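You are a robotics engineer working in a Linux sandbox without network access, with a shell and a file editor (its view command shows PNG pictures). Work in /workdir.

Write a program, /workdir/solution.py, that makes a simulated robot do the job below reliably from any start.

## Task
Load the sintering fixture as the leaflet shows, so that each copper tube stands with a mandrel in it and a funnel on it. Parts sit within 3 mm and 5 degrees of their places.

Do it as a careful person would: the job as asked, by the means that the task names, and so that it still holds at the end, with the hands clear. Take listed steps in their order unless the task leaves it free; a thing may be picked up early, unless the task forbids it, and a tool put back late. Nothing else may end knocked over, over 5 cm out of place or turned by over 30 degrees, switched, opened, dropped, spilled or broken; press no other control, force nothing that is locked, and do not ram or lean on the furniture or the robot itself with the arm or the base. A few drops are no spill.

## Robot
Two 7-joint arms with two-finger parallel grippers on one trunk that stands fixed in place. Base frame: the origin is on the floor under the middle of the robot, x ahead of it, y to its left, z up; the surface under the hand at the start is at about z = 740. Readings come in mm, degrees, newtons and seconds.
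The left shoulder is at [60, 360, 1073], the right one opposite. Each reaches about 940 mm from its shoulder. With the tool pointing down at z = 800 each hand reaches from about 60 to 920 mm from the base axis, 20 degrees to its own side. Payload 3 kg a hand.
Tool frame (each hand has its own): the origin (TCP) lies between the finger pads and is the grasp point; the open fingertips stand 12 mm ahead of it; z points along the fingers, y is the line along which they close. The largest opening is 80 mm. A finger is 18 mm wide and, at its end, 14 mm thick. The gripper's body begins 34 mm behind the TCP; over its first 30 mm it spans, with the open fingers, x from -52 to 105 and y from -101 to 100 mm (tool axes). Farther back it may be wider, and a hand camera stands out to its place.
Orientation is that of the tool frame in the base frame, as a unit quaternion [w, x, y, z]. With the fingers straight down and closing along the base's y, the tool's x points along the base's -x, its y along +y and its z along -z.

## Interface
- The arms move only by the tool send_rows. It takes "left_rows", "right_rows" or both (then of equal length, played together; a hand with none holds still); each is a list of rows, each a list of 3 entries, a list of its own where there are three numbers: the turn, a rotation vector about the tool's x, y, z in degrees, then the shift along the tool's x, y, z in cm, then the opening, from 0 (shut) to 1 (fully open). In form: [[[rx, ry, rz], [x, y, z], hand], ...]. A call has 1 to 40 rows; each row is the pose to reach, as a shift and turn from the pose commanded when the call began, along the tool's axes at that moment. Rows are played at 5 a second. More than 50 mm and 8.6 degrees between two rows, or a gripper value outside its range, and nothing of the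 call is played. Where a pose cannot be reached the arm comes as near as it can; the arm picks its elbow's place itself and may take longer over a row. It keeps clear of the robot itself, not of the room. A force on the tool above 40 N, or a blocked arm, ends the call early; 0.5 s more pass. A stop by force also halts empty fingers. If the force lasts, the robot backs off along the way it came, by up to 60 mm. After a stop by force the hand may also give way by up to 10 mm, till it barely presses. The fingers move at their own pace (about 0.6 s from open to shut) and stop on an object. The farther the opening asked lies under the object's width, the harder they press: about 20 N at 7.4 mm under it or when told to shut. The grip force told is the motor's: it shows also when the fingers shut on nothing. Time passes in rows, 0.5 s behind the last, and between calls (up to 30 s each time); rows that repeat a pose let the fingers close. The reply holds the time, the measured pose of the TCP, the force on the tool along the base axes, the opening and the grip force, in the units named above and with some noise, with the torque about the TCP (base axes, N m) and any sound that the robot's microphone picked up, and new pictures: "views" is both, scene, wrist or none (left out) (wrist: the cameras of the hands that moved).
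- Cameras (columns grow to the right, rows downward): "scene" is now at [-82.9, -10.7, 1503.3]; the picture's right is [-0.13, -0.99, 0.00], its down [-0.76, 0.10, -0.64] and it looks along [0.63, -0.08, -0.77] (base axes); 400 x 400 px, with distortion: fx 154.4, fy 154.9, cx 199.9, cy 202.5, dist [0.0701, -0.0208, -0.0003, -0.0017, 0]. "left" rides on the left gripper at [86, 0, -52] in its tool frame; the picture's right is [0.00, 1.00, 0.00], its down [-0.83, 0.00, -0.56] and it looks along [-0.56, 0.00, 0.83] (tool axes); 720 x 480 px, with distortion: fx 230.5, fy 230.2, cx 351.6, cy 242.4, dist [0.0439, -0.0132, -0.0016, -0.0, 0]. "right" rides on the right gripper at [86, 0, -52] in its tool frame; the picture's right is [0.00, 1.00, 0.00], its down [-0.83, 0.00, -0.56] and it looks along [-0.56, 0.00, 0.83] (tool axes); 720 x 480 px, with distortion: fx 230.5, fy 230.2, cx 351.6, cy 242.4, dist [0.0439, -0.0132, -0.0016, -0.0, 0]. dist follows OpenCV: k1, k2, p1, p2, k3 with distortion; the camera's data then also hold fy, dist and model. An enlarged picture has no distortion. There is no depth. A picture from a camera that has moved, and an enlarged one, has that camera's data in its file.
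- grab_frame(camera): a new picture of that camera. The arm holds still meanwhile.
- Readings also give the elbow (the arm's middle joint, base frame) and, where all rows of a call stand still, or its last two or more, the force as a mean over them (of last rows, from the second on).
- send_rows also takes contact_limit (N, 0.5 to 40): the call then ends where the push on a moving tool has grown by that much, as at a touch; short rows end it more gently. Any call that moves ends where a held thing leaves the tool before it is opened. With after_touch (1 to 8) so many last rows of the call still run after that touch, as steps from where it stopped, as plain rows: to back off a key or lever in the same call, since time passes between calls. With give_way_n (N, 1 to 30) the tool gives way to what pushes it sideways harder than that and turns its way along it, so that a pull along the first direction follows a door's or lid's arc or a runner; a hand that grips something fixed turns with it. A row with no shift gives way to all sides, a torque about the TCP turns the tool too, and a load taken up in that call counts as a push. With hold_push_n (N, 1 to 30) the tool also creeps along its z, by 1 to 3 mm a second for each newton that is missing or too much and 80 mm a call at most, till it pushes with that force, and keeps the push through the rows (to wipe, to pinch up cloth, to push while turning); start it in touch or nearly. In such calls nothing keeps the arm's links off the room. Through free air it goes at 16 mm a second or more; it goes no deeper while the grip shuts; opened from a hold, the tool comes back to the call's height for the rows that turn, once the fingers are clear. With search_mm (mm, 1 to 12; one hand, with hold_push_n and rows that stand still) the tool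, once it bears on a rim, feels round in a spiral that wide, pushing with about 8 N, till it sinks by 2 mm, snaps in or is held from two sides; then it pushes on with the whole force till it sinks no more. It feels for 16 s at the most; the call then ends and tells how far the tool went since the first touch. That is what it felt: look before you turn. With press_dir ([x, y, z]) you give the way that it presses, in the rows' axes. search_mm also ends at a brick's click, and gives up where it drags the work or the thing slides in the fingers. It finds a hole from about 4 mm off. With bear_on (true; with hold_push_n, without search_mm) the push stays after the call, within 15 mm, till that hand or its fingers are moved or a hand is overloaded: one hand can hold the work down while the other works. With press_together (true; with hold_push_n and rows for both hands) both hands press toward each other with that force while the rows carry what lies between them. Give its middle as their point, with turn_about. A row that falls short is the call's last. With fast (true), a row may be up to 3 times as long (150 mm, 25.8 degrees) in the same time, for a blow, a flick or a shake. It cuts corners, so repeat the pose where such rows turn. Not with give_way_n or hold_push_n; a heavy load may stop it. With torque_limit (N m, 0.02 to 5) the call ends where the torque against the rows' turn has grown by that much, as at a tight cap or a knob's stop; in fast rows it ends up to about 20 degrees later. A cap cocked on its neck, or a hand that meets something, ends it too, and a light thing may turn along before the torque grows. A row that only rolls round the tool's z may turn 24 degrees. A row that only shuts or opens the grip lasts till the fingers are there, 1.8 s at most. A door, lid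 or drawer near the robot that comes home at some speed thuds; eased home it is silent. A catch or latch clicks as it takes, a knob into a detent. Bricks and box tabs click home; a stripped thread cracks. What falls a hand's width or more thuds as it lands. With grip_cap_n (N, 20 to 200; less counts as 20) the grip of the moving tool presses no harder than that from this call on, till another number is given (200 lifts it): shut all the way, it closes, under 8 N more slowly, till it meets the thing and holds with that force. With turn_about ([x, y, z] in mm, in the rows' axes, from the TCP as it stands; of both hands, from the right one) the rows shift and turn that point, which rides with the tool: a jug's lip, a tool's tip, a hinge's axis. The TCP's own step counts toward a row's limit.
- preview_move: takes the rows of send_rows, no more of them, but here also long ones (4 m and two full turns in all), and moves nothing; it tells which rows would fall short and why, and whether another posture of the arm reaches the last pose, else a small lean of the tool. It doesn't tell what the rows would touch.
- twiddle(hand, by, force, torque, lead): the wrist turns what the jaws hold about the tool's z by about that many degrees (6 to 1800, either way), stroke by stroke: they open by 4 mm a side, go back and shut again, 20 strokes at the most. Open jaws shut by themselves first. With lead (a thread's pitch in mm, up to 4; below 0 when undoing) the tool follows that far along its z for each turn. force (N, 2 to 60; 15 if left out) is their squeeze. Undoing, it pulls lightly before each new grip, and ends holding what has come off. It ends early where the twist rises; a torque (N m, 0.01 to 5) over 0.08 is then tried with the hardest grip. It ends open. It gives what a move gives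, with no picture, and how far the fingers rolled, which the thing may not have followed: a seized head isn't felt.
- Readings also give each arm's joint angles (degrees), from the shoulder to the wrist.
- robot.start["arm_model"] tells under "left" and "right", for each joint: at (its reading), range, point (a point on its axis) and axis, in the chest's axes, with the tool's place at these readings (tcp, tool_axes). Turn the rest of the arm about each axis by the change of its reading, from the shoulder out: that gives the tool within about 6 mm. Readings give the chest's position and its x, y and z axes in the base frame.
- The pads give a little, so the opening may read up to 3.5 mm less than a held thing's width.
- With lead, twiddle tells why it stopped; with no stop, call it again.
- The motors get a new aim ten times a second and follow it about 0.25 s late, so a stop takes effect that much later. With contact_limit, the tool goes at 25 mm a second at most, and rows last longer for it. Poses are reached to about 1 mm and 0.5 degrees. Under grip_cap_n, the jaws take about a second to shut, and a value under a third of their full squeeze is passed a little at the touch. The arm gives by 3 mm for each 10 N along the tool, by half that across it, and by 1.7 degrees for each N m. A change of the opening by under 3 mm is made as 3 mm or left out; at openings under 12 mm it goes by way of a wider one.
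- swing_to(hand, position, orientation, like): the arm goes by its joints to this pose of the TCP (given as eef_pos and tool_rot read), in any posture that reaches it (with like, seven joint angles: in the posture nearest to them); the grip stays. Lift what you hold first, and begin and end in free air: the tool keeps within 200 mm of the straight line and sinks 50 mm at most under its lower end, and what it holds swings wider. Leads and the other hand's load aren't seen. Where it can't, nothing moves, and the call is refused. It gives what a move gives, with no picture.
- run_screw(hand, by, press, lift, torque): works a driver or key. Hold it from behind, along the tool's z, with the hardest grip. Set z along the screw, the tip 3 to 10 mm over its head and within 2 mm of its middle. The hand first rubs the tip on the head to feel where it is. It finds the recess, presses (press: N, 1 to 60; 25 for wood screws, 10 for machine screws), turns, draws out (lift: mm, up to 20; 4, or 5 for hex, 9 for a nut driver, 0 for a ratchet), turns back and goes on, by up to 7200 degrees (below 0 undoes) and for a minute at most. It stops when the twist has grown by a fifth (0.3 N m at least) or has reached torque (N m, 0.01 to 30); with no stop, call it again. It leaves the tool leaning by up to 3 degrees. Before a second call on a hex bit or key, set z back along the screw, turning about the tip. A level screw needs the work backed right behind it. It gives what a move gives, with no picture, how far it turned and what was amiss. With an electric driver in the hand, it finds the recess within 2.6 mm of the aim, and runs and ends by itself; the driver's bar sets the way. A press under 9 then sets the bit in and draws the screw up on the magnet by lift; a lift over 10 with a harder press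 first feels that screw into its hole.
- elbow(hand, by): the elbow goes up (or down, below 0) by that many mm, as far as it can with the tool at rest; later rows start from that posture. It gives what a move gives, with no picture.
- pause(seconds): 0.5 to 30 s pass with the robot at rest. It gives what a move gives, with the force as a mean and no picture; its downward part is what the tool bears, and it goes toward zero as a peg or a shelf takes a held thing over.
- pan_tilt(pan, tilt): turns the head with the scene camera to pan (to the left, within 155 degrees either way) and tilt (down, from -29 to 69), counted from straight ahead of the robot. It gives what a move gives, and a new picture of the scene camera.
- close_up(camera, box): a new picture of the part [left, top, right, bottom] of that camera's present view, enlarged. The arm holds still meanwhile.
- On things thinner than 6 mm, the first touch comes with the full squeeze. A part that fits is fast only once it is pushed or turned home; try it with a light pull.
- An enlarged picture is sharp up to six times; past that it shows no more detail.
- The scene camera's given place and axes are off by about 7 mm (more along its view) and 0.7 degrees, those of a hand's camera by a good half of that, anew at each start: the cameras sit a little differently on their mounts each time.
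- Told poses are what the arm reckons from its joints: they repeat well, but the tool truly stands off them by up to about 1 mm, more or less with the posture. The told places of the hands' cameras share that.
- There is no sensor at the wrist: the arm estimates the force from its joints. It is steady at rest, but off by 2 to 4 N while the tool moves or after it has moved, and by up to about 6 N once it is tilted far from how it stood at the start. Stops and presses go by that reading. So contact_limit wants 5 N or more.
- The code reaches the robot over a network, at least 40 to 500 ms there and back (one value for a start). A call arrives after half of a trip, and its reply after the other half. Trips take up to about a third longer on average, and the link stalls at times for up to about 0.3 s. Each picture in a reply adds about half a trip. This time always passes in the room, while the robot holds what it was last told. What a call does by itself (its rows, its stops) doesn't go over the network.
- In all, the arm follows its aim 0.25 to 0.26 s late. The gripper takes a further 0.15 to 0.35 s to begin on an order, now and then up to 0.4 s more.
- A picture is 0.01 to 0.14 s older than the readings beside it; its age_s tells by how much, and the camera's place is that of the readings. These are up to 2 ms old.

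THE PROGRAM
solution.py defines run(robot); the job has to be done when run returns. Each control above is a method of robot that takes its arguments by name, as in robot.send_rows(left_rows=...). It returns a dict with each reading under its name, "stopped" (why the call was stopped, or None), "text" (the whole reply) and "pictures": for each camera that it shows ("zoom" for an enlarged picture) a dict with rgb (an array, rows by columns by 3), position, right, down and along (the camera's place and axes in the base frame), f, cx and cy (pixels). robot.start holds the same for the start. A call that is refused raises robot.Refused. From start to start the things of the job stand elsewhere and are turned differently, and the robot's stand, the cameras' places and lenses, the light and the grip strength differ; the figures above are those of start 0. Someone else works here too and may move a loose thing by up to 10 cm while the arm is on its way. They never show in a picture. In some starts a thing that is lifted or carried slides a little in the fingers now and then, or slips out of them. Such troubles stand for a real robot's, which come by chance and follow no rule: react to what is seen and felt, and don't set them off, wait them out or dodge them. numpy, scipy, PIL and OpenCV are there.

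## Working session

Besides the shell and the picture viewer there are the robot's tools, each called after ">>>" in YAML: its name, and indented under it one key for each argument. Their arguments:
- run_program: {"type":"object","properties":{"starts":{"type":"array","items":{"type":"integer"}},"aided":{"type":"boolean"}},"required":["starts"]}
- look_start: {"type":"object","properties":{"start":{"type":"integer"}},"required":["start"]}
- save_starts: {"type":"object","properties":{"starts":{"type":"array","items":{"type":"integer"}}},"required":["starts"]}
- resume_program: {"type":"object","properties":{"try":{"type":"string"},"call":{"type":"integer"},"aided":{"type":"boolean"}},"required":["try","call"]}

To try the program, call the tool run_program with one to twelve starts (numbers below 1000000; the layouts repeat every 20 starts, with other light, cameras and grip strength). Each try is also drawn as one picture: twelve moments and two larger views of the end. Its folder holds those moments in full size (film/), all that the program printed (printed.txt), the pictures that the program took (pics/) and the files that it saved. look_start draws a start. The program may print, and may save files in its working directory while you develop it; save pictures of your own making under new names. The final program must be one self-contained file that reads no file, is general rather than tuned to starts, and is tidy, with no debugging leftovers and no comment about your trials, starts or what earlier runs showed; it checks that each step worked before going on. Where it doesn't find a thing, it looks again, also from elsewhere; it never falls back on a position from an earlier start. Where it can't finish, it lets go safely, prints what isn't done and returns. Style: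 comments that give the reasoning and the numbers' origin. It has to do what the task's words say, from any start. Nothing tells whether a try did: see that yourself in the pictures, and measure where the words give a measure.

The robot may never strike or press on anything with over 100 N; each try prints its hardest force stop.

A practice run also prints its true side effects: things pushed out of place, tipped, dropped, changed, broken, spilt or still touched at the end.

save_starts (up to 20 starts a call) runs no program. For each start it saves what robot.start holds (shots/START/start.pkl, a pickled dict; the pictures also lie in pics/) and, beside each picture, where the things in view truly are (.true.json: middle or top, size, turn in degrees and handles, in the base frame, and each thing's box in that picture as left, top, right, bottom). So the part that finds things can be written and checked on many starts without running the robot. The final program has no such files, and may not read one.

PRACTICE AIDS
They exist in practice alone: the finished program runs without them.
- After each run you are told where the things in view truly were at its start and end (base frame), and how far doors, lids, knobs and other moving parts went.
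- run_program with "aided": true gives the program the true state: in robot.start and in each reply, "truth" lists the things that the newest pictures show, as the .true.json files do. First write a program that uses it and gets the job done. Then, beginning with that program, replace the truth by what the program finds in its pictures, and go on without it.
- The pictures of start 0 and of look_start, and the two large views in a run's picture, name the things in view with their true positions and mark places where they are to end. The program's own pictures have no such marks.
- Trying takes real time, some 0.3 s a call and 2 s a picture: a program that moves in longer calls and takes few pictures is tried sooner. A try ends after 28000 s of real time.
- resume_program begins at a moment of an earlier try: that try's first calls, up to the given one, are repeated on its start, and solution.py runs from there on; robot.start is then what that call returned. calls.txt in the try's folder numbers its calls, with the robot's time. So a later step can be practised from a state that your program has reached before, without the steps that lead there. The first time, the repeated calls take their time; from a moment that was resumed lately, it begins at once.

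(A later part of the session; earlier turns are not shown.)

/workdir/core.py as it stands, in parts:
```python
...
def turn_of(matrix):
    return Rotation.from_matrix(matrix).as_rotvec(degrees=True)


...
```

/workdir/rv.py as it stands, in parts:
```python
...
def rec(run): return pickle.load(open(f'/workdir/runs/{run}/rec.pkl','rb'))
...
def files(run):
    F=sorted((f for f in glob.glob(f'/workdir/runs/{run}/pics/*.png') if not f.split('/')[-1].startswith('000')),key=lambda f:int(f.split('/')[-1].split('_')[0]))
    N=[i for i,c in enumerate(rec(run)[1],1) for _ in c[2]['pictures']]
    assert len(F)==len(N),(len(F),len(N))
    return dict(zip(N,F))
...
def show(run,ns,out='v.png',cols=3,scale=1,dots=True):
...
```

View /workdir/v.png

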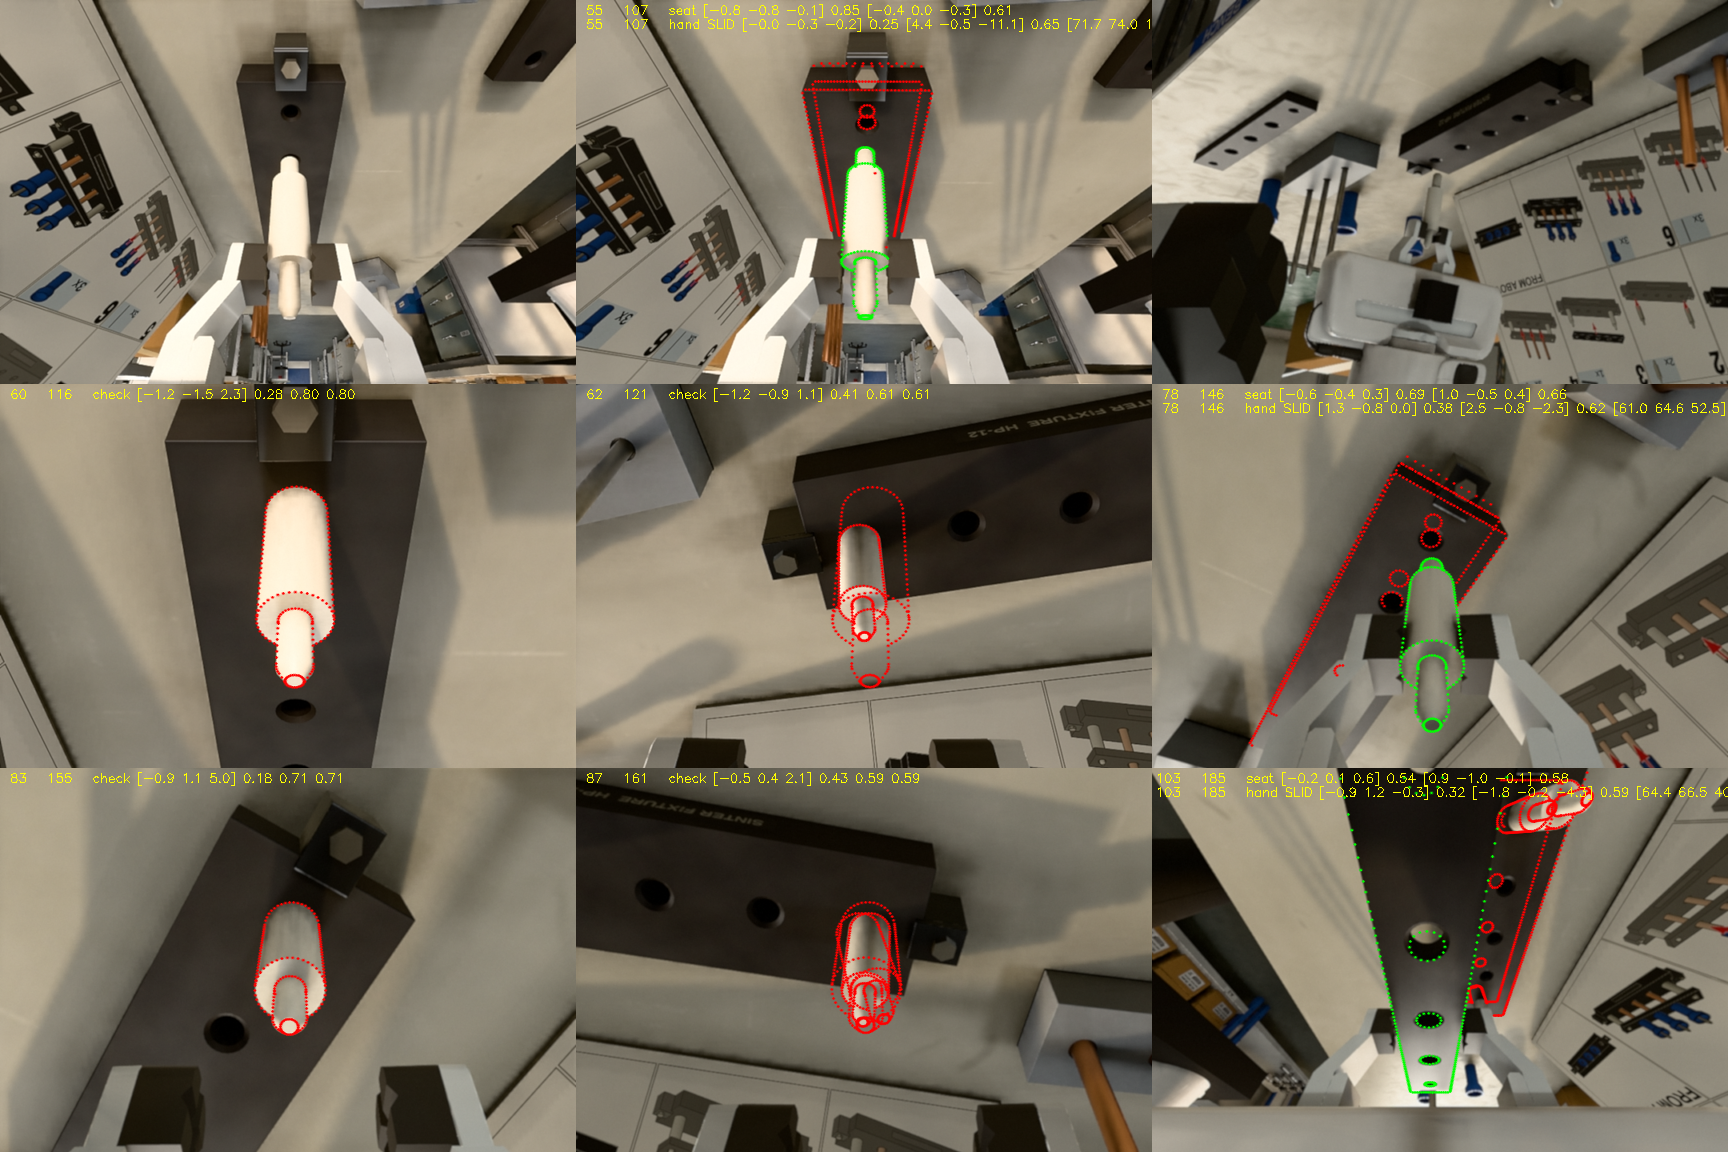

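```bash
cd /workdir && python -c "
import rv
rv.show('015_start12',[100,102,103,108,110,112],cols=3,scale=0.85,dots=False)"; python rv.py 015_start12 c 95 112 | cut -c1-220
```

```text
95 left 3 [-0.3 -0.   0. ] 7.0 [531.3, -223.7, 752.6] [1.0, -0.4, 0.4] 79.5 [38.2, 64.1, 19.0, 68.1, -21.8, 51.2, -30.4] 
96 left 2 [-0.   0.  -0.4] None [531.6, -223.9, 756.9] [0.0, 0.0, 0.6] 79.5 [36.0, 62.1, 20.2, 73.0, -21.4, 45.2, -30.9] 
97 left 2 [0. 0. 0.] None [531.6, -223.7, 757.3] [-0.9, 1.1, 3.6] 35.8 [36.0, 61.9, 20.2, 73.2, -21.4, 45.0, -30.8] 
98 left 5 [-0.3  0.  -4.5] None [531.0, -224.0, 801.7] [0.7, 0.3, -1.4] 35.8 [35.0, 56.9, 21.4, 75.7, -20.4, 47.8, -31.0] 
99 left 14 [ 21.9  11.  -11.2] None [645.9, 0.5, 898.1] [-0.3, 0.5, -1.5] 35.8 [13.8, 37.2, 21.1, 93.7, -15.9, 51.9, -49.2] 
101 left 5 [ 0.  -0.   2.5] None [645.8, -0.2, 872.4] [-0.3, -0.2, -0.7] 35.8 [14.3, 39.5, 20.3, 93.8, -16.8, 49.5, -48.7] 
104 left 4 [-0.   6.5  1.8] None [711.0, -0.8, 854.7] [0.6, 0.1, -2.6] 35.8 [13.4, 50.7, 20.4, 77.4, -15.2, 52.9, -55.1] 
105 left 14 [ 0.2 -0.   3.2] 7.0 [710.7, -1.2, 831.2] [-0.3, -0.6, 1.5] 35.8 [13.7, 52.9, 19.9, 77.3, -15.6, 50.6, -55.0] stopped in row 12 (left hand): the force on the tool changed by as much as was asked; the commande
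106 left 2 [0. 0. 0.] None [711.3, -0.2, 831.1] [1.0, 0.2, 1.7] 50.0 [13.6, 52.9, 19.9, 77.4, -15.6, 50.6, -55.1] 
107 left 3 [-0.2  0.  -3.2] None [712.4, -0.2, 864.1] [-0.1, 0.3, -0.2] 49.8 [13.4, 49.9, 20.4, 77.5, -15.1, 53.4, -54.9] 
109 left 8 [-0.4 -5.1 -6.5] None [661.9, 1.0, 928.9] [0.0, 0.9, -0.6] 49.8 [17.1, 36.2, 17.0, 89.3, -12.1, 56.1, -28.0] 
111 left 13 [-0. -0.  0.] None [661.1, 0.8, 929.0] [0.1, 0.3, 0.0] 49.8 [26.8, 35.0, 5.0, 89.6, -3.5, 55.3, 37.0] 
```

View /workdir/v.png

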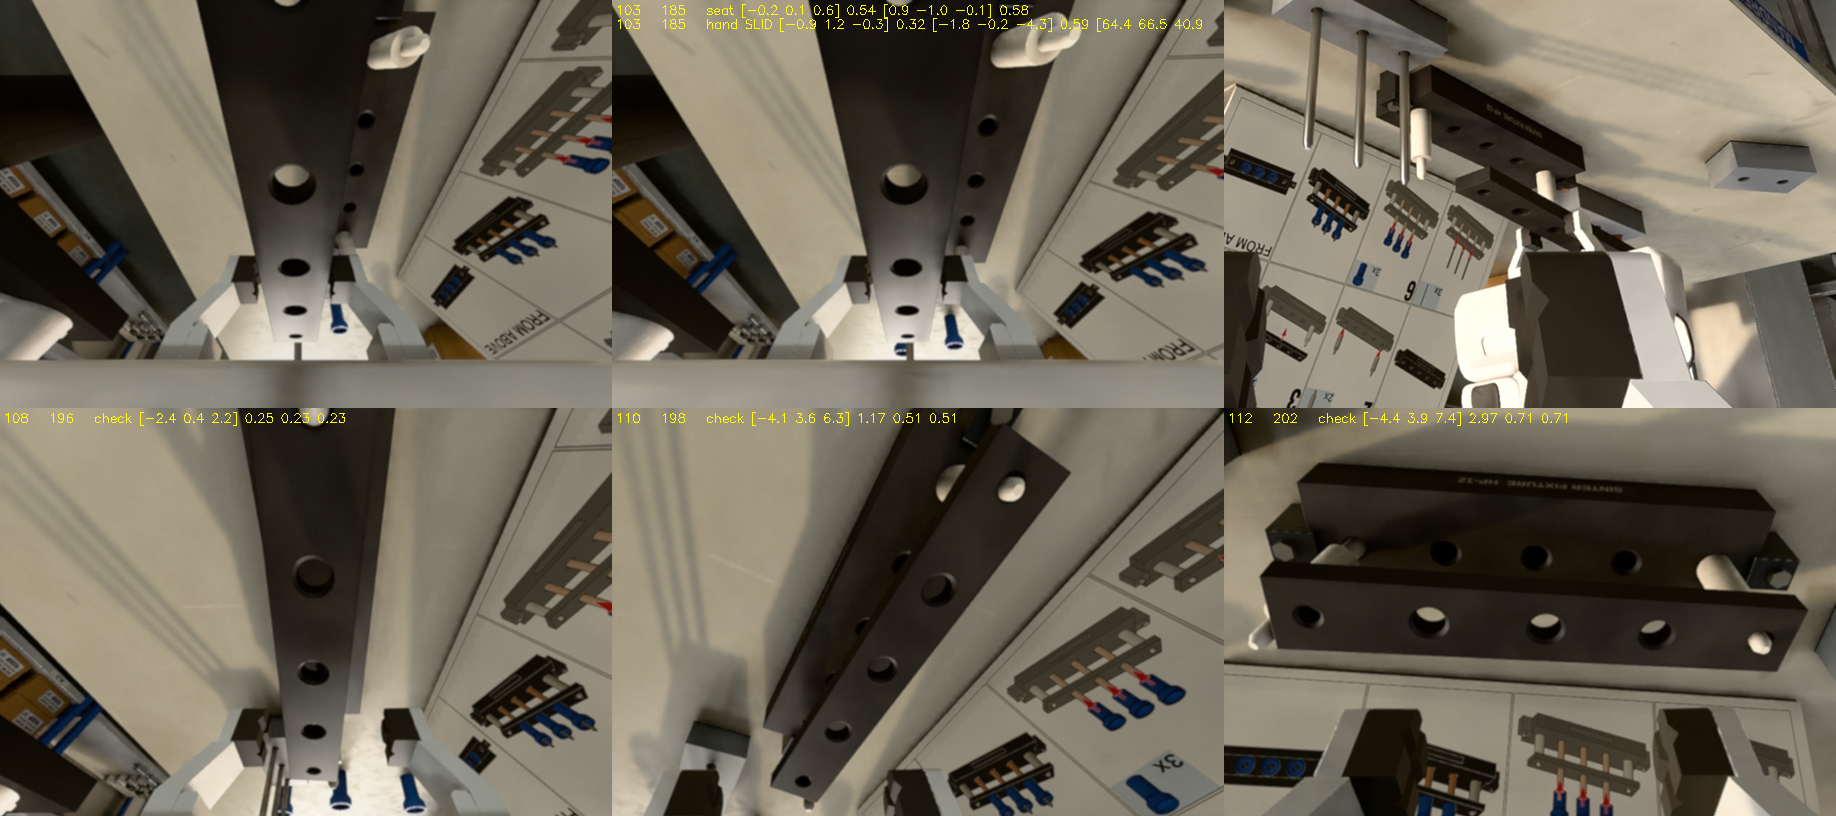

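```bash
cd /workdir && cat > /tmp/a.py <<'E'
import rv,numpy as np,sys
sys.path.insert(0,'/workdir')
from core import *
np.set_printoptions(precision=2,suppress=True,linewidth=200)
s,calls,T=rv.rec('015_start12')
for t in T:
    if 85<int(t['line'].split()[0])<113:
        print(t['line'][:110], t['pose'][0], turn_of(t['pose'][1]), 'axis',t['pose'][1][:,2], 'x',t['pose'][1][:,0], t['bias'])
for i in (95,97,98,99,101,104,105,106,107):
    r=calls[i-1][2]; w,*q=r['left_tool_rot']; R=Rotation.from_quat([*q,w]).as_matrix()
    print(i,r['left_eef_pos'],'z',R[:,2],'y',R[:,1],r['left_ft_torque'],r['left_wrist_force'])
print(calls[104][2]['text'])
print(np.round(np.array([[*r[0],*r[1]] for r in calls[103][1]['left_rows']]),2))
E
python /tmp/a.py; ls runs/015_start12/film; cat runs/015_start12/calls.txt | sed -n 100,110p | cut -c1-200
```

```text
 87   161   check [-0.5 0.4 2.1] 0.43 0.59 0.59 [710.11  95.83 752.07] [ 0.36 -0.31 89.96] axis [ 0.   -0.01  1.  ] x [0.   1.   0.01] [0.46 0.6  1.5 ]
 91   169   sight [0.9 0.2 0.4] 0.00 0.73 0.73 [ 549.63 -220.96  740.49] [ 0.    0.   88.89] axis [0. 0. 1.] x [0.02 1.   0.  ] [0.46 0.6  1.5 ]
 94   173   steady [-0.1 -2.9 1.0] 0.00 0.67 [ 549.51 -223.82  741.52] [ 0.    0.   88.85] axis [0. 0. 1.] x [0.02 1.   0.  ] [0.46 0.6  1.5 ]
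103   185   seat [-0.2 0.1 0.6] 0.54 [0.9 -1.0 -0.1] 0.58 [710.34   0.51 740.58] [ 0.   0.  89.6] axis [0. 0. 1.] x [0.01 1.   0.  ] [0.46 0.6  1.5 ]
103   185   hand SLID [-0.9 1.2 -0.3] 0.32 [-1.8 -0.2 -4.3] 0.59 [64.4 66.5 40.9] [645.53   1.65 856.62] [  3.19   2.94 -89.95] axis [-0.   -0.07  1.  ] x [ 0.   -1.   -0.07] [0.46 0.6  1.5 ]
108   196   check [-2.4 0.4 2.2] 0.25 0.23 0.23 [708.15   0.78 815.17] [ 0.04 -0.28 89.68] axis [-0. -0.  1.] x [0.01 1.   0.  ] [0.46 0.6  1.5 ]
110   198   check [-4.1 3.6 6.3] 1.17 0.51 0.51 [706.46   3.99 819.27] [-1.25  0.35 87.92] axis [-0.01  0.02  1.  ] x [ 0.04  1.   -0.02] [0.46 0.6  1.5 ]
112   202   check [-4.4 3.9 7.4] 2.97 0.71 0.71 [706.09   4.29 820.37] [-2.81  1.69 87.27] axis [-0.01  0.05  1.  ] x [ 0.05  1.   -0.05] [0.46 0.6  1.5 ]
95 [531.3, -223.7, 752.6] z [-0. -0. -1.] y [ 1.   -0.02 -0.  ] [0.16, 0.2, -0.05] [1.0, -0.4, 0.4]
97 [531.6, -223.7, 757.3] z [ 0.01 -0.07 -1.  ] y [ 1.   -0.02  0.01] [-0.01, -0.06, 0.11] [-0.9, 1.1, 3.6]
98 [531.0, -224.0, 801.7] z [ 0.   -0.07 -1.  ] y [ 1.   -0.02  0.01] [0.07, 0.06, -0.06] [0.7, 0.3, -1.4]
99 [645.9, 0.5, 898.1] z [ 0. -0. -1.] y [1. 0. 0.] [-0.09, 0.03, -0.08] [-0.3, 0.5, -1.5]
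101 [645.8, -0.2, 872.4] z [ 0. -0. -1.] y [1. 0. 0.] [0.1, 0.03, -0.07] [-0.3, -0.2, -0.7]
104 [711.0, -0.8, 854.7] z [-0.   -0.07 -1.  ] y [ 1.   -0.01  0.  ] [0.13, 0.09, -0.03] [0.6, 0.1, -2.6]
105 [710.7, -1.2, 831.2] z [ 0.   -0.07 -1.  ] y [ 1.   -0.01  0.  ] [-0.02, -0.04, -0.03] [-0.3, -0.6, 1.5]
106 [711.3, -0.2, 831.1] z [ 0.   -0.07 -1.  ] y [ 1.   -0.01  0.  ] [0.11, 0.06, -0.04] [1.0, 0.2, 1.7]
107 [712.4, -0.2, 864.1] z [ 0.01 -0.07 -1.  ] y [ 1.   -0.01  0.01] [0.13, -0.06, -0.06] [-0.1, 0.3, -0.2]
clock: 191.9
left_eef_pos: [710.7, -1.2, 831.2]
left_tool_rot: [0.026, 0.71, 0.703, -0.025]
left_wrist_force: [-0.3, -0.6, 1.5]
left_ft_torque: [-0.02, -0.04, -0.03]
left_finger_gap: 35.8
left_finger_force: 27.2
left_joint angles: [13.7, 52.9, 19.9, 77.3, -15.6, 50.6, -55.0]
left_elbow: [344.1, 262.0, 1202.0]
right_eef_pos: [340.6, -499.2, 1088.6]
right_tool_rot: [0.159, -0.377, 0.91, 0.067]
right_wrist_force: [0.6, -0.2, 2.2]
right_ft_torque: [-0.17, 0.07, 0.09]
right_finger_gap: 31.9
right_finger_force: 0.1
right_joint angles: [3.9, -58.5, -36.4, 159.3, -13.8, 64.8, -59.7]
right_elbow: [-171.0, -425.1, 1294.9]
left joints allow a turn about the tool's z of: [170.0, -200.0]
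chest position: [0.1, -0.2, 1073.1]
chest axes: [[1.0, 0.0, 0.0], [0.0, 1.0, 0.0], [0.0, 0.0, 1.0]]
head pan, tilt: [-6.6, 55.3]
stopped in row 12 (left hand): the force on the tool changed by as much as was asked; the commanded pose now lies on the row's line, as far along as the tool got
[[ 0.01 -1.9   0.16 -0.02  3.25 -0.25]
 [ 0.02 -3.79  0.32 -0.04  6.49 -0.49]
 [ 0.02 -3.79  0.32 -0.03  6.49  1.81]
 [ 0.02 -3.79  0.32 -0.03  6.49  1.81]]
00_0s.png
01_32s.png
02_50s.png
03_101s.png
04_129s.png
05_161s.png
06_192s.png
07_238s.png
08_296s.png
09_369s.png
10_433s.png
11_512s.png
100 183.6 s close_up
101 185.4 s send_rows
102 185.7 s close_up
103 186.0 s close_up
104 188.7 s send_rows
105 191.9 s send_rows
106 193.8 s send_rows
107 195.6 s send_rows
108 195.8 s close_up
109 198.5 s send_rows
110 198.7 s close_up
```

```bash
cd /workdir && python -c "
import cv2,numpy as np
a=[cv2.imread('runs/015_start12/film/'+f) for f in ('05_161s.png','06_192s.png','07_238s.png','11_512s.png')]
print([x.shape for x in a])
cv2.imwrite('v.png',np.vstack([np.hstack(a[:2]),np.hstack(a[2:])]))"
```

```text
[(400, 640, 3), (400, 640, 3), (400, 640, 3), (400, 640, 3)]
```

View /workdir/v.png

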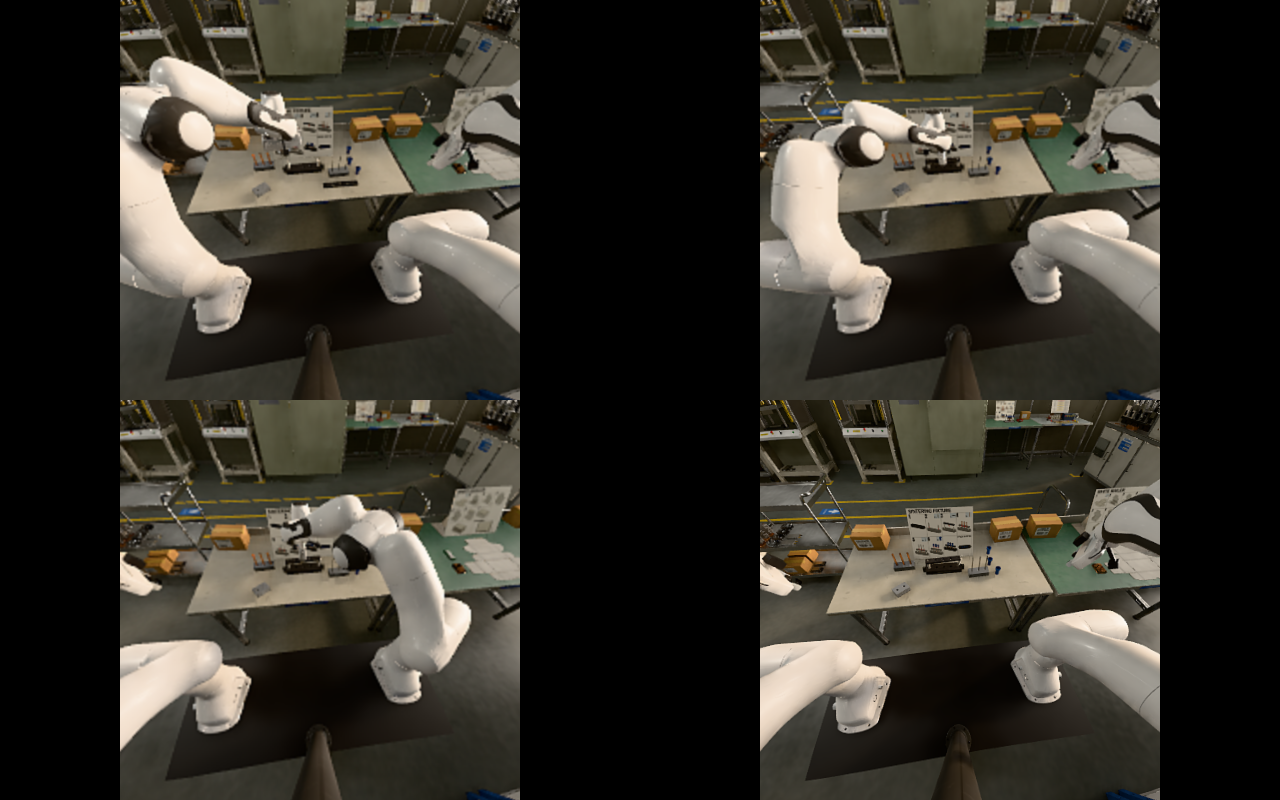

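```bash
cd /workdir && python -c "
import rv
print([k for k in rv.files('015_start12') if 100<k<165])
rv.show('015_start12',[103,108,112,128,136,138],cols=2,scale=1.25,dots=False)"
```

```text
[102, 103, 108, 110, 112, 115, 117, 120, 125, 127, 128, 134, 136, 138, 140, 142, 145, 150, 152, 153, 159, 161, 163]
```

View /workdir/v.png

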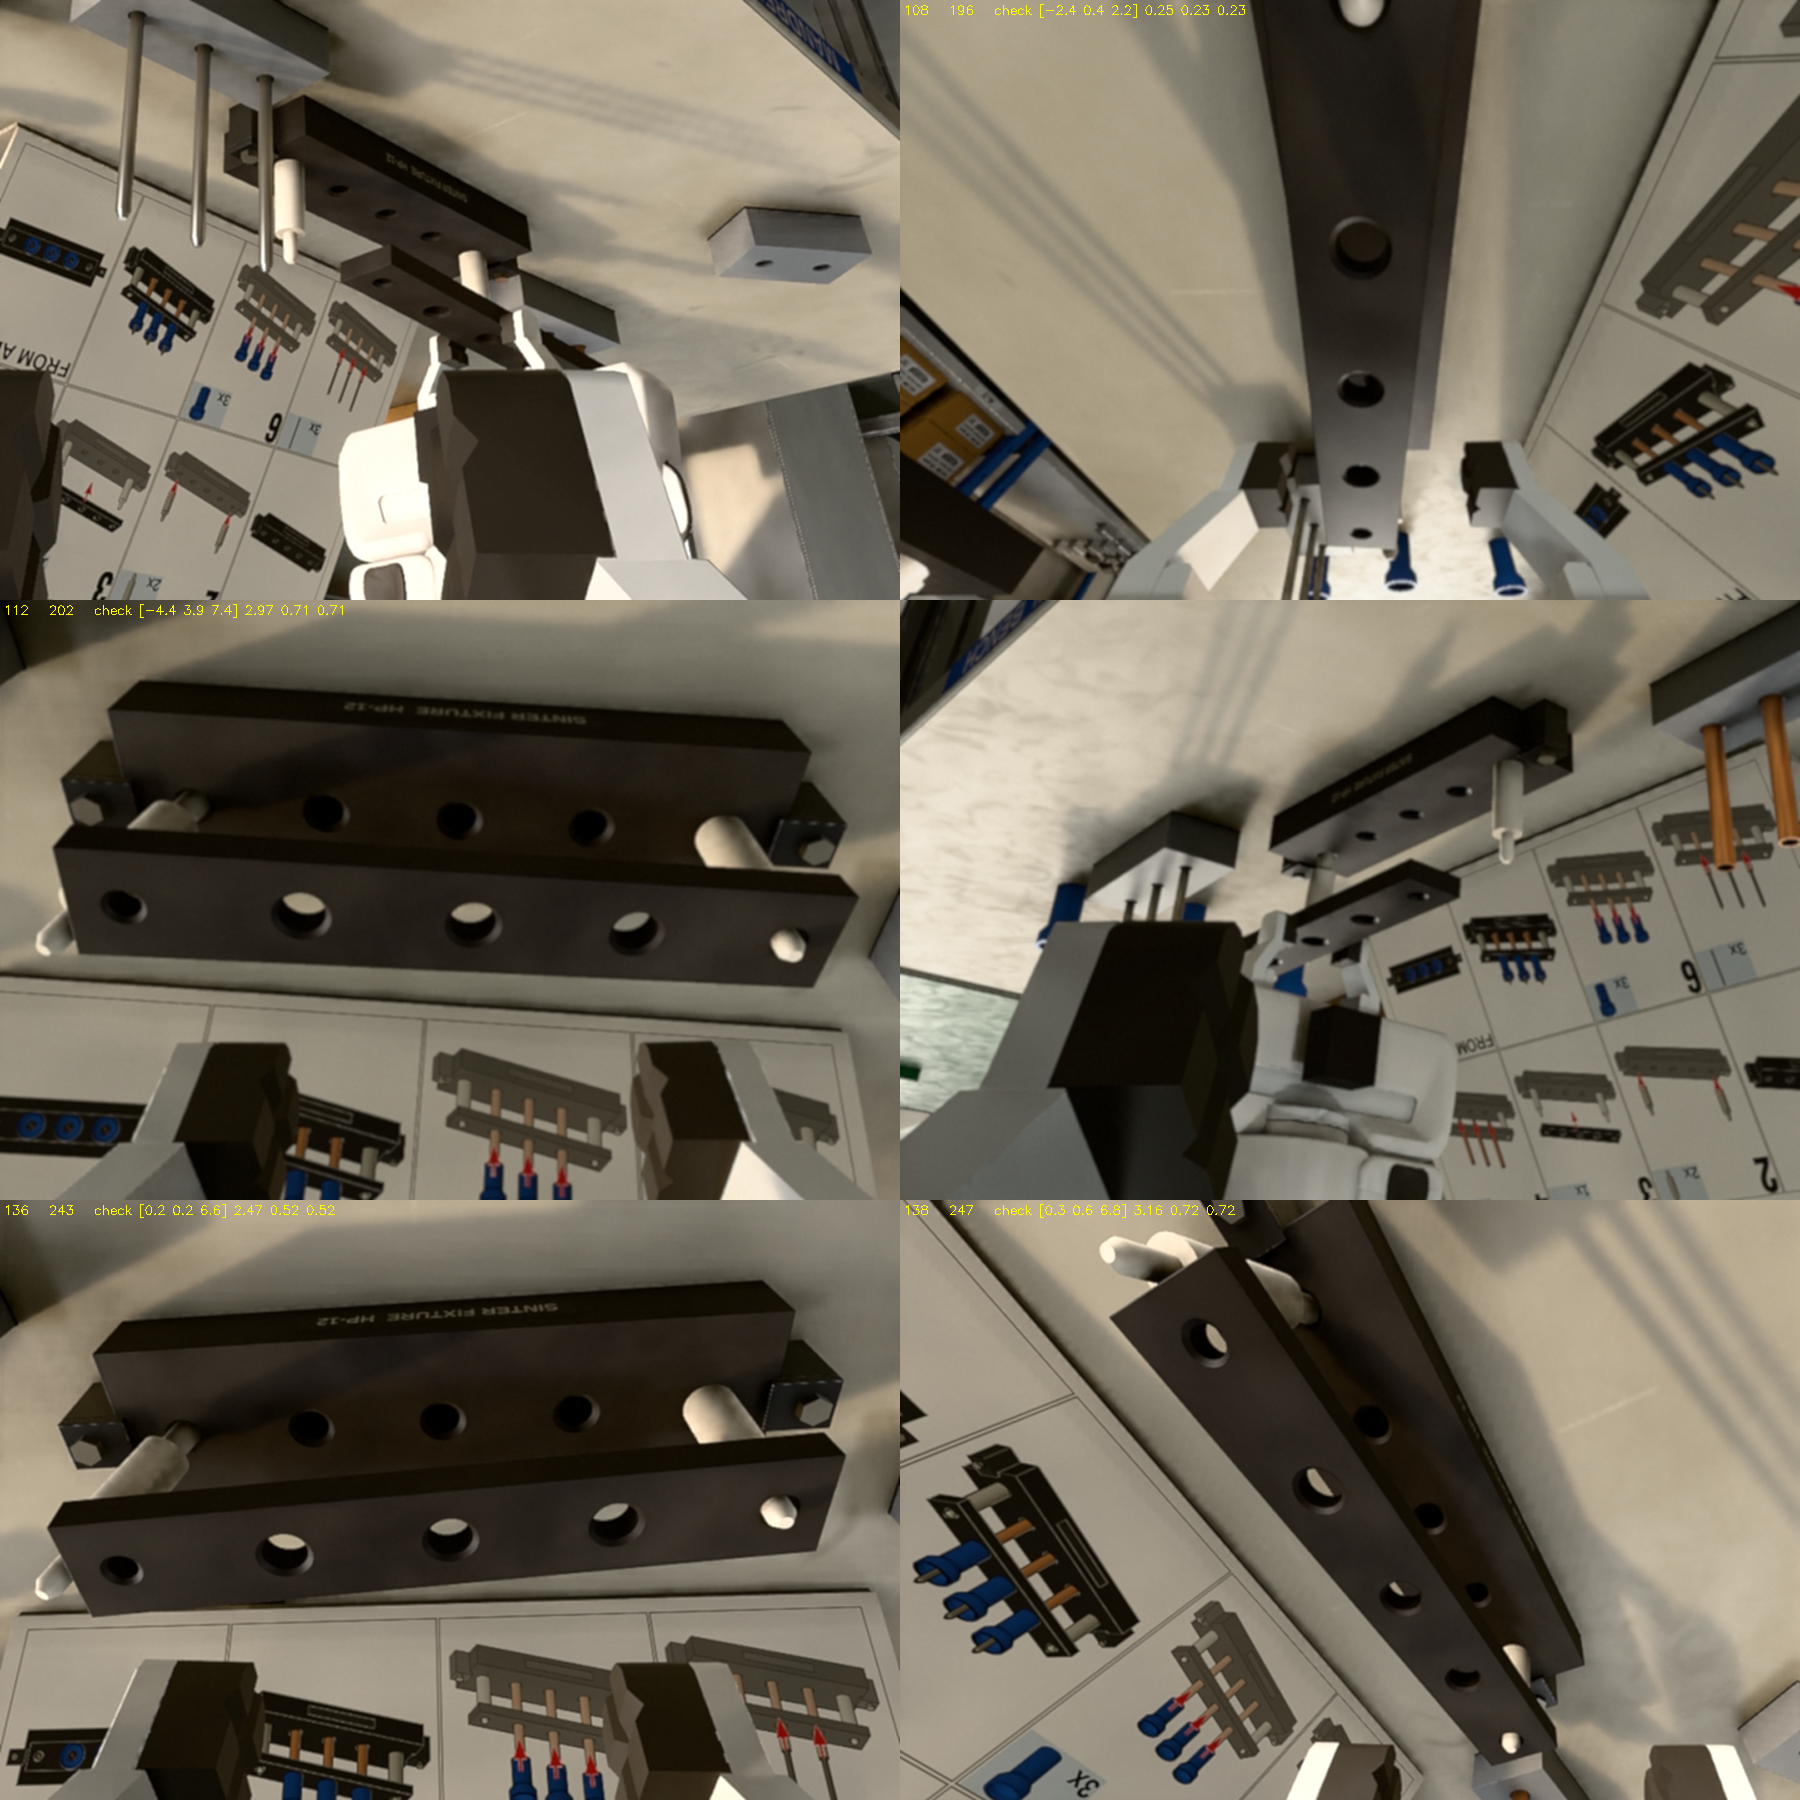

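```bash
cd /workdir && grep -v "stand?\|loose?\|still?\| cal \|DRIFT" runs/015_start15/log.txt | cut -c1-150 | awk '/pick mandrel/{f=1} f' | head -60; python -c "
import rv
print([k for k in rv.files('015_start15') if 180<k])"
```

```text
179   343 pick mandrel right 3.15 [750.3 -348.1 865.8] 60.00 12.00 21
184   361   stand [0.7 0.5 0.3] 0.72
184   361   sight 0.72
187   365   steady [-0.2 0.2 0.0] 0.21 0.66
189   369   inject 16.49 3.84 [36.5 0.0 131.6] [-0.0 -164.1 -0.0]
189   369   grip 6.20 [24.2 -0.0 117.7] [-0.3 0.5 -1.8]
190   370  put 48.00 2.29 30.00 12.08
195   376   seat [-0.7 -0.1 -0.6] 0.56 [0.9 -0.4 1.3] 0.57
195   376   hand SLID [-1.1 0.5 0.6] 0.45 [-9.0 0.2 -16.2] 0.61 [58.7 52.3 81.8]
195   376   tube top [-0.2 0.2 0.0] 0.42
198   390   down 0.02 [0.6 0.0 0.0] [0.8 -0.7 -0.1]
201   393   check [-0.3 -0.3 0.3] 0.54 0.66 0.66
201   393 pick mandrel right 2.26 [747.9 -259.6 866.1] 75.00 12.00 21
205   402   stand [-0.1 -0.1 -0.1] 0.74
205   402   sight 0.67
208   406   steady [-0.1 -0.3 0.1] 0.22 0.63
210   410   inject 18.44 2.69 [35.2 0.0 134.1] [-0.0 -165.3 -0.0]
210   410   grip 5.90 [25.0 0.0 117.6] [-0.2 1.3 -1.5]
211   411  put 0.00 1.50 30.00 12.06
216   416   seat [-0.4 -0.2 -0.6] 0.55 [0.5 -0.6 1.2] 0.57
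216   416   hand SLID [-3.3 1.2 0.9] 0.42 [-6.3 1.1 -17.8] 0.56 [59.4 49.4 70.2]
216   416   tube top [0.6 1.3 0.0] 0.43
219   430   down 0.57 [0.1 0.0 0.6] [-0.3 1.0 0.0]
222   433   check [-0.3 -0.2 1.2] 0.49 0.68 0.68
222   433 pick mandrel right 2.26 [749.3 -303.7 865.9] 75.00 12.00 21
226   438   stand [0.2 -0.0 0.2] 0.75
226   438   sight 0.69
229   443   steady [-0.2 -0.1 0.0] 0.17 0.66
231   446   inject 18.93 0.00 [28.7 0.0 136.4] [-0.0 -167.8 -0.0]
231   446   grip 5.50 [24.8 -0.0 117.9] [0.7 0.7 0.2]
232   448  put -48.00 1.45 60.00 12.19
237   453   seat [-0.4 -1.0 0.2] 0.56 [0.7 0.2 0.4] 0.56
237   453   hand SLID [0.3 -0.0 -0.5] 0.35 [-7.4 -0.4 -19.3] 0.47 [37.1 57.2 0.0]
237   453   tube top [-0.9 -0.3 -0.0] 0.49
239   458   down 99.75 [0.7 0.4 99.7] [-0.2 0.2 -0.7]
240   460  put -48.00 1.05 -15.00 15.93
245   465   seat [-0.1 -0.2 -0.2] 0.56 [0.5 -0.4 1.0] 0.57
245   465   hand SLID [0.7 0.4 -0.0] 0.38 [10.0 0.8 -0.1] 0.59 [59.1 59.8 0.0]
245   465   tube top [-0.6 0.0 -0.0] 0.50
248   479   down -1.36 [0.5 0.3 -1.4] [-0.4 -0.9 0.0]
251   482   check [-0.4 -0.2 -0.8] 0.33 0.65 0.65
251   482 pick funnel right 2.57 [660.5 -178.0 786.0] 165.00 12.00 48
255   497   sight [-1.8 0.2 -0.6] 0.00 0.75 0.75
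258   501   steady [0.4 -0.3 0.9] 0.00 0.70
260   504   inject 6.37 0.00 [11.1 -0.0 50.0] [-0.0 -168.0 -0.0]
260   504   grip 33.10 [9.8 -0.0 43.7] [0.2 1.2 0.9]
261   506  put 48.00 1.64 60.00 12.03
266   513   seat [-0.5 -0.3 0.0] 0.56 [0.6 -0.1 0.7] 0.57
266   513   hand SLID [0.7 -0.1 0.1] 0.22 [1.3 -0.1 -8.0] 0.62 [66.7 65.6 25.1]
266   513   tube top [-0.1 0.3 0.1] 0.55
268   524   down 0.05 [0.7 0.2 0.0] [0.8 1.3 0.8]
271   526   check [-0.8 -0.7 0.3] 0.39 0.74 0.74
271   526 pick funnel right 2.20 [555.4 -333.7 786.0] 165.00 12.00 48
275   535   sight [-0.4 2.9 -0.4] 0.00 0.76 0.76
278   539   steady [0.4 -0.3 0.6] 0.00 0.65
281   543   inject 5.48 -0.00 [10.0 -0.0 49.5] [-0.0 -167.9 -0.0]
281   543   grip 32.80 [8.9 -0.0 44.1] [-0.4 1.9 -0.9]
282   545  put 0.00 1.09 60.00 12.08
287   552   seat [-0.6 -0.1 -0.6] 0.48 [1.0 -0.2 1.1] 0.54
287   552   hand SLID [-0.7 0.5 0.5] 0.24 [0.9 0.3 -9.8] 0.62 [65.3 66.2 13.1]
[182, 184, 187, 192, 194, 195, 201, 203, 205, 208, 213, 215, 216, 222, 224, 226, 229, 234, 236, 237, 242, 244, 245, 251, 253, 255, 258, 263, 265, 266, 271, 273, 275, 278, 284, 286, 287, 292, 294, 296, 299, 304, 306, 307, 312, 314, 316]
```

```bash
cd /workdir && python -c "
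import rv,cv2,numpy as np
print([k for k in rv.files('015_start9') if 300<k])
rv.show('015_start15',[314,316,236,237],cols=2,scale=1.2,dots=True,out='v2.png')
rv.show('015_start9',[k for k in rv.files('015_start9')][-2:],cols=2,scale=1.2,dots=True)
cv2.imwrite('v.png',np.vstack([cv2.imread('v2.png'),cv2.imread('v.png')]))"
```

```text
[304, 306, 307, 312, 314, 316]
```

View /workdir/v.png

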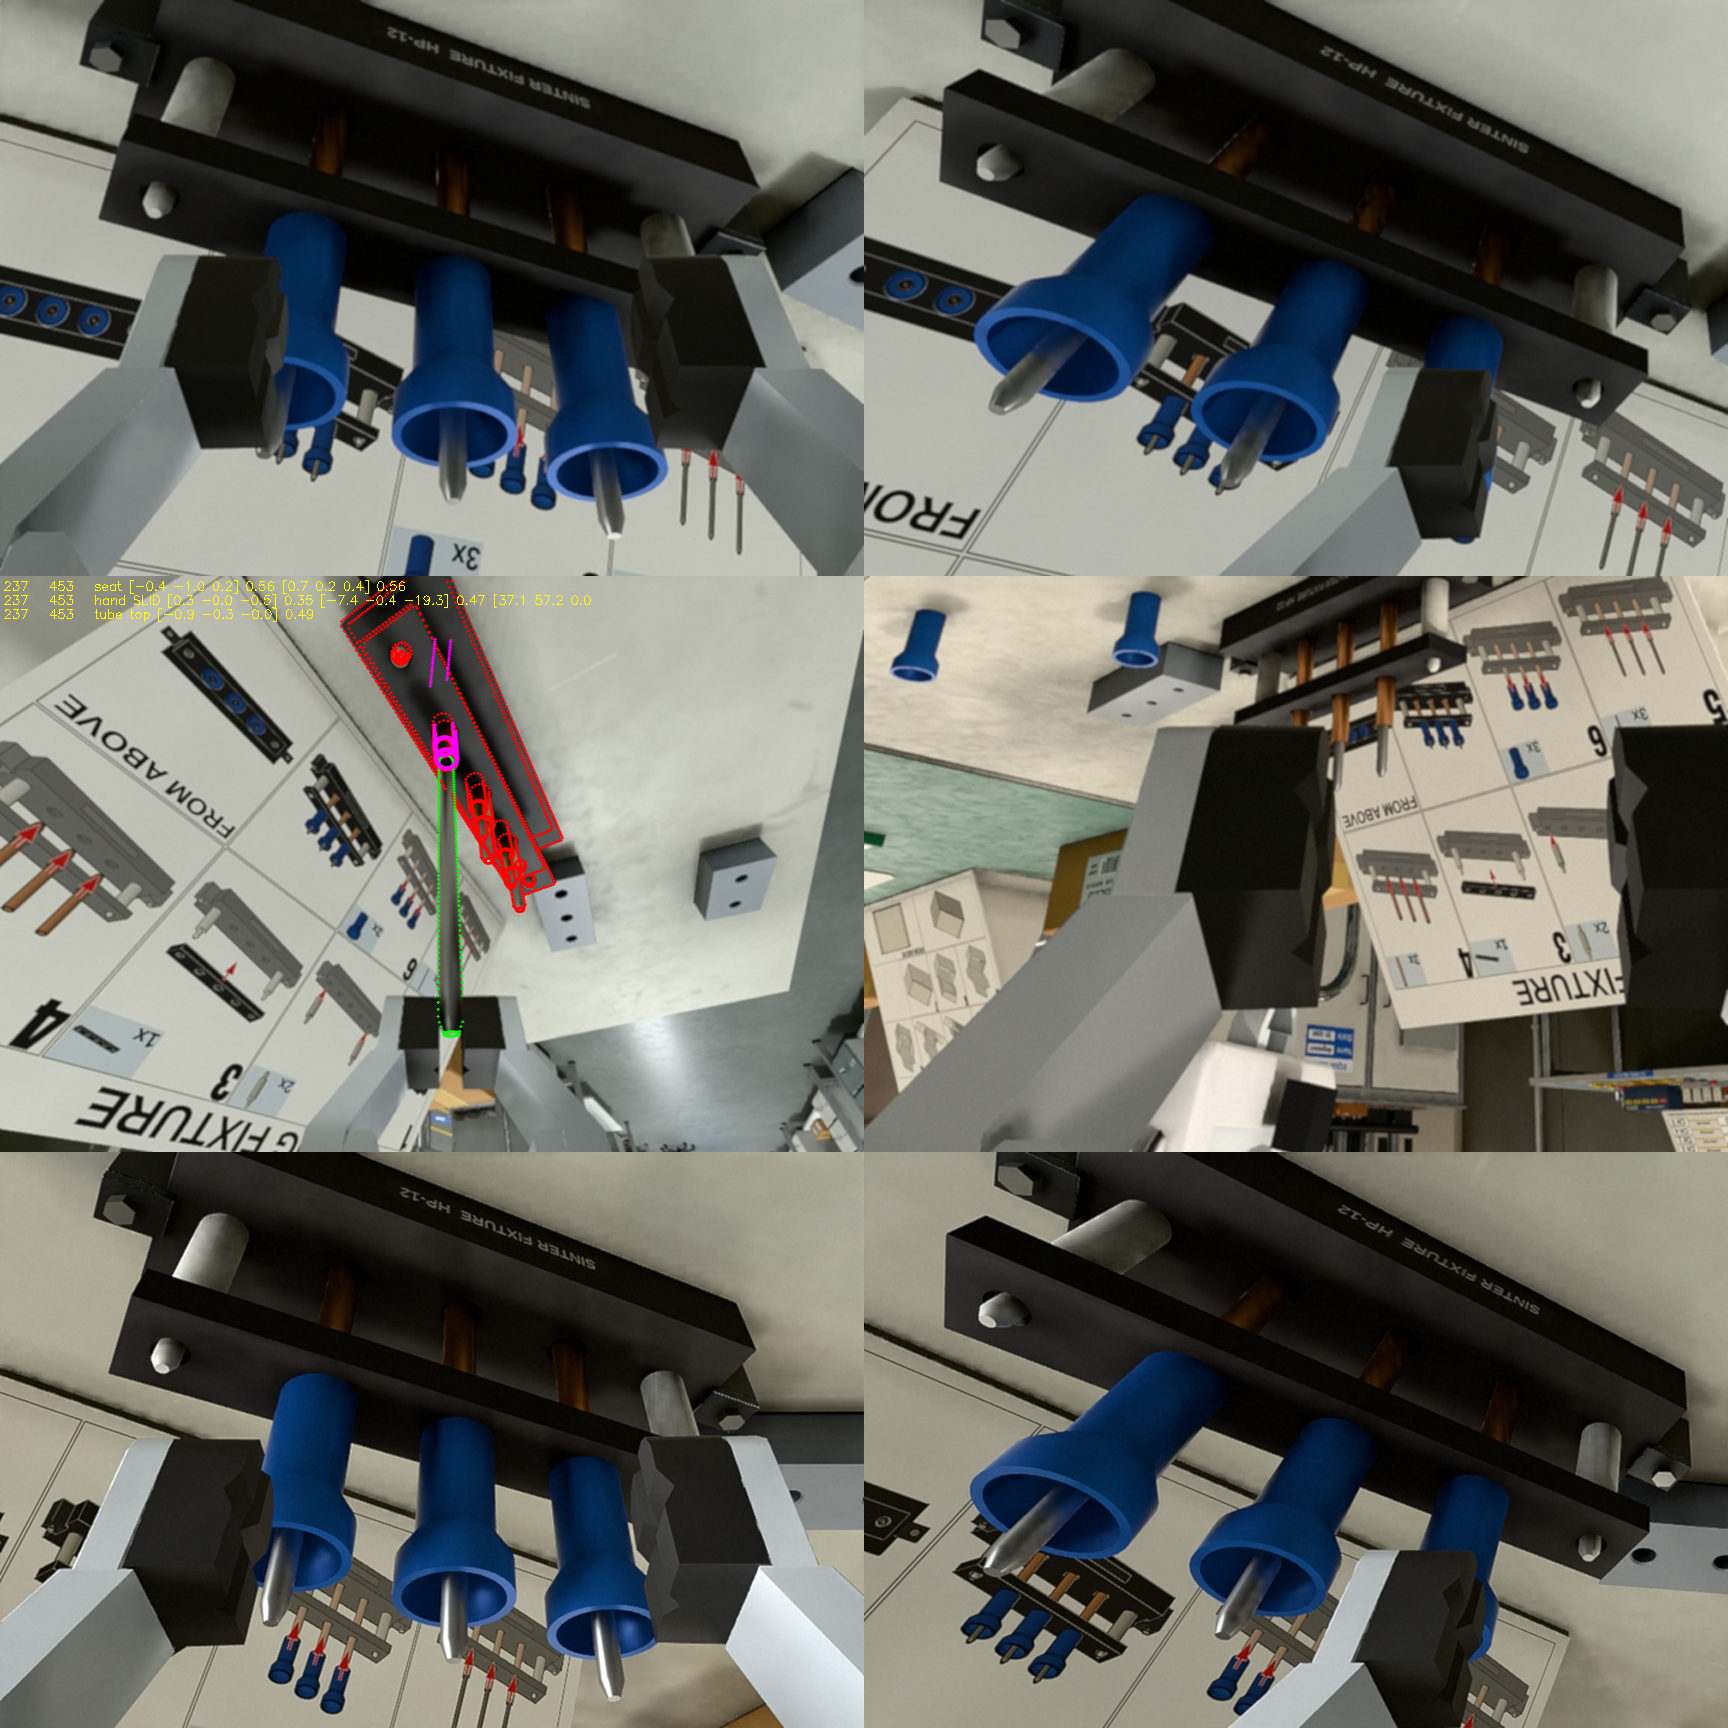

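```bash
cd /workdir && python - <<'E'
import rv,numpy as np
s,calls,T=rv.rec('015_start12')
print(calls[102][1]); 
rows=calls[104][1]['left_rows']; print(len(rows),np.round(rows[0][0],2),np.round(rows[0][1],3),np.round(rows[-1][0],2),np.round(rows[-1][1],3),rows[0][2])
open('solution.py','w').write(f'''
import numpy as np, cv2
def run(robot):
    ims=[]
    def shot():
        p=robot.close_up(camera="right",box={calls[102][1]['box']})["pictures"]["zoom"]; ims.append(p["rgb"][40:300,150:470,::-1])
    shot()
    r=robot.send_rows(left_rows={calls[104][1]['left_rows']},contact_limit=7.0)
    print(r["left_eef_pos"],r["left_wrist_force"],r["stopped"]); shot()
    robot.send_rows(left_rows=[[[0,0,0],[0,0,0],50/80]]*2); shot()
    cv2.imwrite("strip.png",np.hstack(ims))
''')
E
cat solution.py | cut -c1-200
```

```text
{'camera': 'right', 'box': [303, 243, 483, 363]}
14 [ 0.  0. -0.] [ 0.018 -0.001  0.246] [ 0.    0.02 -0.03] [ 0.233 -0.008  3.194] 0.0

import numpy as np, cv2
def run(robot):
    ims=[]
    def shot():
        p=robot.close_up(camera="right",box=[303, 243, 483, 363])["pictures"]["zoom"]; ims.append(p["rgb"][40:300,150:470,::-1])
    shot()
    r=robot.send_rows(left_rows=[[[5.851780259284277e-05, 0.001166822300270406, -0.0024800945870130046], [0.01789502666973272, -0.0006091997849187807, 0.24570665189106297], 0.0], [[0.00011703560518569
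    print(r["left_eef_pos"],r["left_wrist_force"],r["stopped"]); shot()
    robot.send_rows(left_rows=[[[0,0,0],[0,0,0],50/80]]*2); shot()
    cv2.imwrite("strip.png",np.hstack(ims))
```

>>> resume_program:
  try: "015_start12"
  call: 104

```text
start 12: the program ran to its end; ended at 195 s after 5 calls; force stops 0; side effects: none; picture: runs/016_start12/film.png
truly, at the start (base frame, mm): ceramic post middle [541.0, 282.0, 792.0], turned -54.0 degrees; ceramic post middle [567.0, 247.0, 792.0], turned -54.0 degrees; guide bar middle [549.0, -220.0, 746.0], turned 89.0 degrees; swaged tube middle [756.0, 304.0, 801.0], turned -87.0 degrees; swaged tube middle [758.0, 260.0, 801.0], turned -87.0 degrees; swaged tube middle [760.0, 216.0, 801.0], turned -87.0 degrees; steel mandrel middle [647.0, -181.0, 813.0], turned -87.0 degrees; steel mandrel middle [649.0, -224.0, 813.0], turned -87.0 degrees; steel mandrel middle [651.0, -268.0, 813.0], turned -87.0 degrees; powder funnel middle [728.0, -317.0, 765.0], turned 48.0 degrees; powder funnel middle [844.0, -335.0, 765.0], turned 80.0 degrees; powder funnel middle [635.0, -349.0, 765.0], turned -120.0 degrees; post stand middle [554.0, 264.0, 755.0], turned -54.0 degrees; mandrel stand middle [649.0, -224.0, 755.0], turned -87.0 degrees; tube stand middle [758.0, 260.0, 755.0], turned -87.0 degrees; sintering leaflet middle [926.0, -12.0, 873.0], turned -91.0 degrees
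truly, at the end (base frame, mm): ceramic post middle [710.0, 95.0, 791.0], turned -146.0 degrees; ceramic post middle [710.0, -95.0, 791.0], turned 57.0 degrees; guide bar middle [710.0, 0.0, 819.0], turned 90.0 degrees; swaged tube middle [756.0, 304.0, 801.0], turned -87.0 degrees; swaged tube middle [758.0, 260.0, 801.0], turned -87.0 degrees; swaged tube middle [760.0, 216.0, 801.0], turned -87.0 degrees; steel mandrel middle [647.0, -181.0, 813.0], turned -87.0 degrees; steel mandrel middle [649.0, -224.0, 813.0], turned -87.0 degrees; steel mandrel middle [651.0, -268.0, 813.0], turned -87.0 degrees; powder funnel middle [728.0, -317.0, 765.0], turned 48.0 degrees; powder funnel middle [844.0, -335.0, 765.0], turned 80.0 degrees; powder funnel middle [635.0, -349.0, 765.0], turned -120.0 degrees; sintering leaflet middle [926.0, -12.0, 873.0], turned -91.0 degrees; mandrel stand middle [649.0, -224.0, 755.0], turned -87.0 degrees; tube stand middle [758.0, 260.0, 755.0], turned -87.0 degrees; post stand middle [554.0, 264.0, 755.0], turned -54.0 degrees
[710.7, -0.6, 831.2] [0.5, -0.5, 1.1] stopped in row 12 (left hand): the force on the tool changed by as much as was asked; the commanded pose now lies on the row's line, as far along as the tool got
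```

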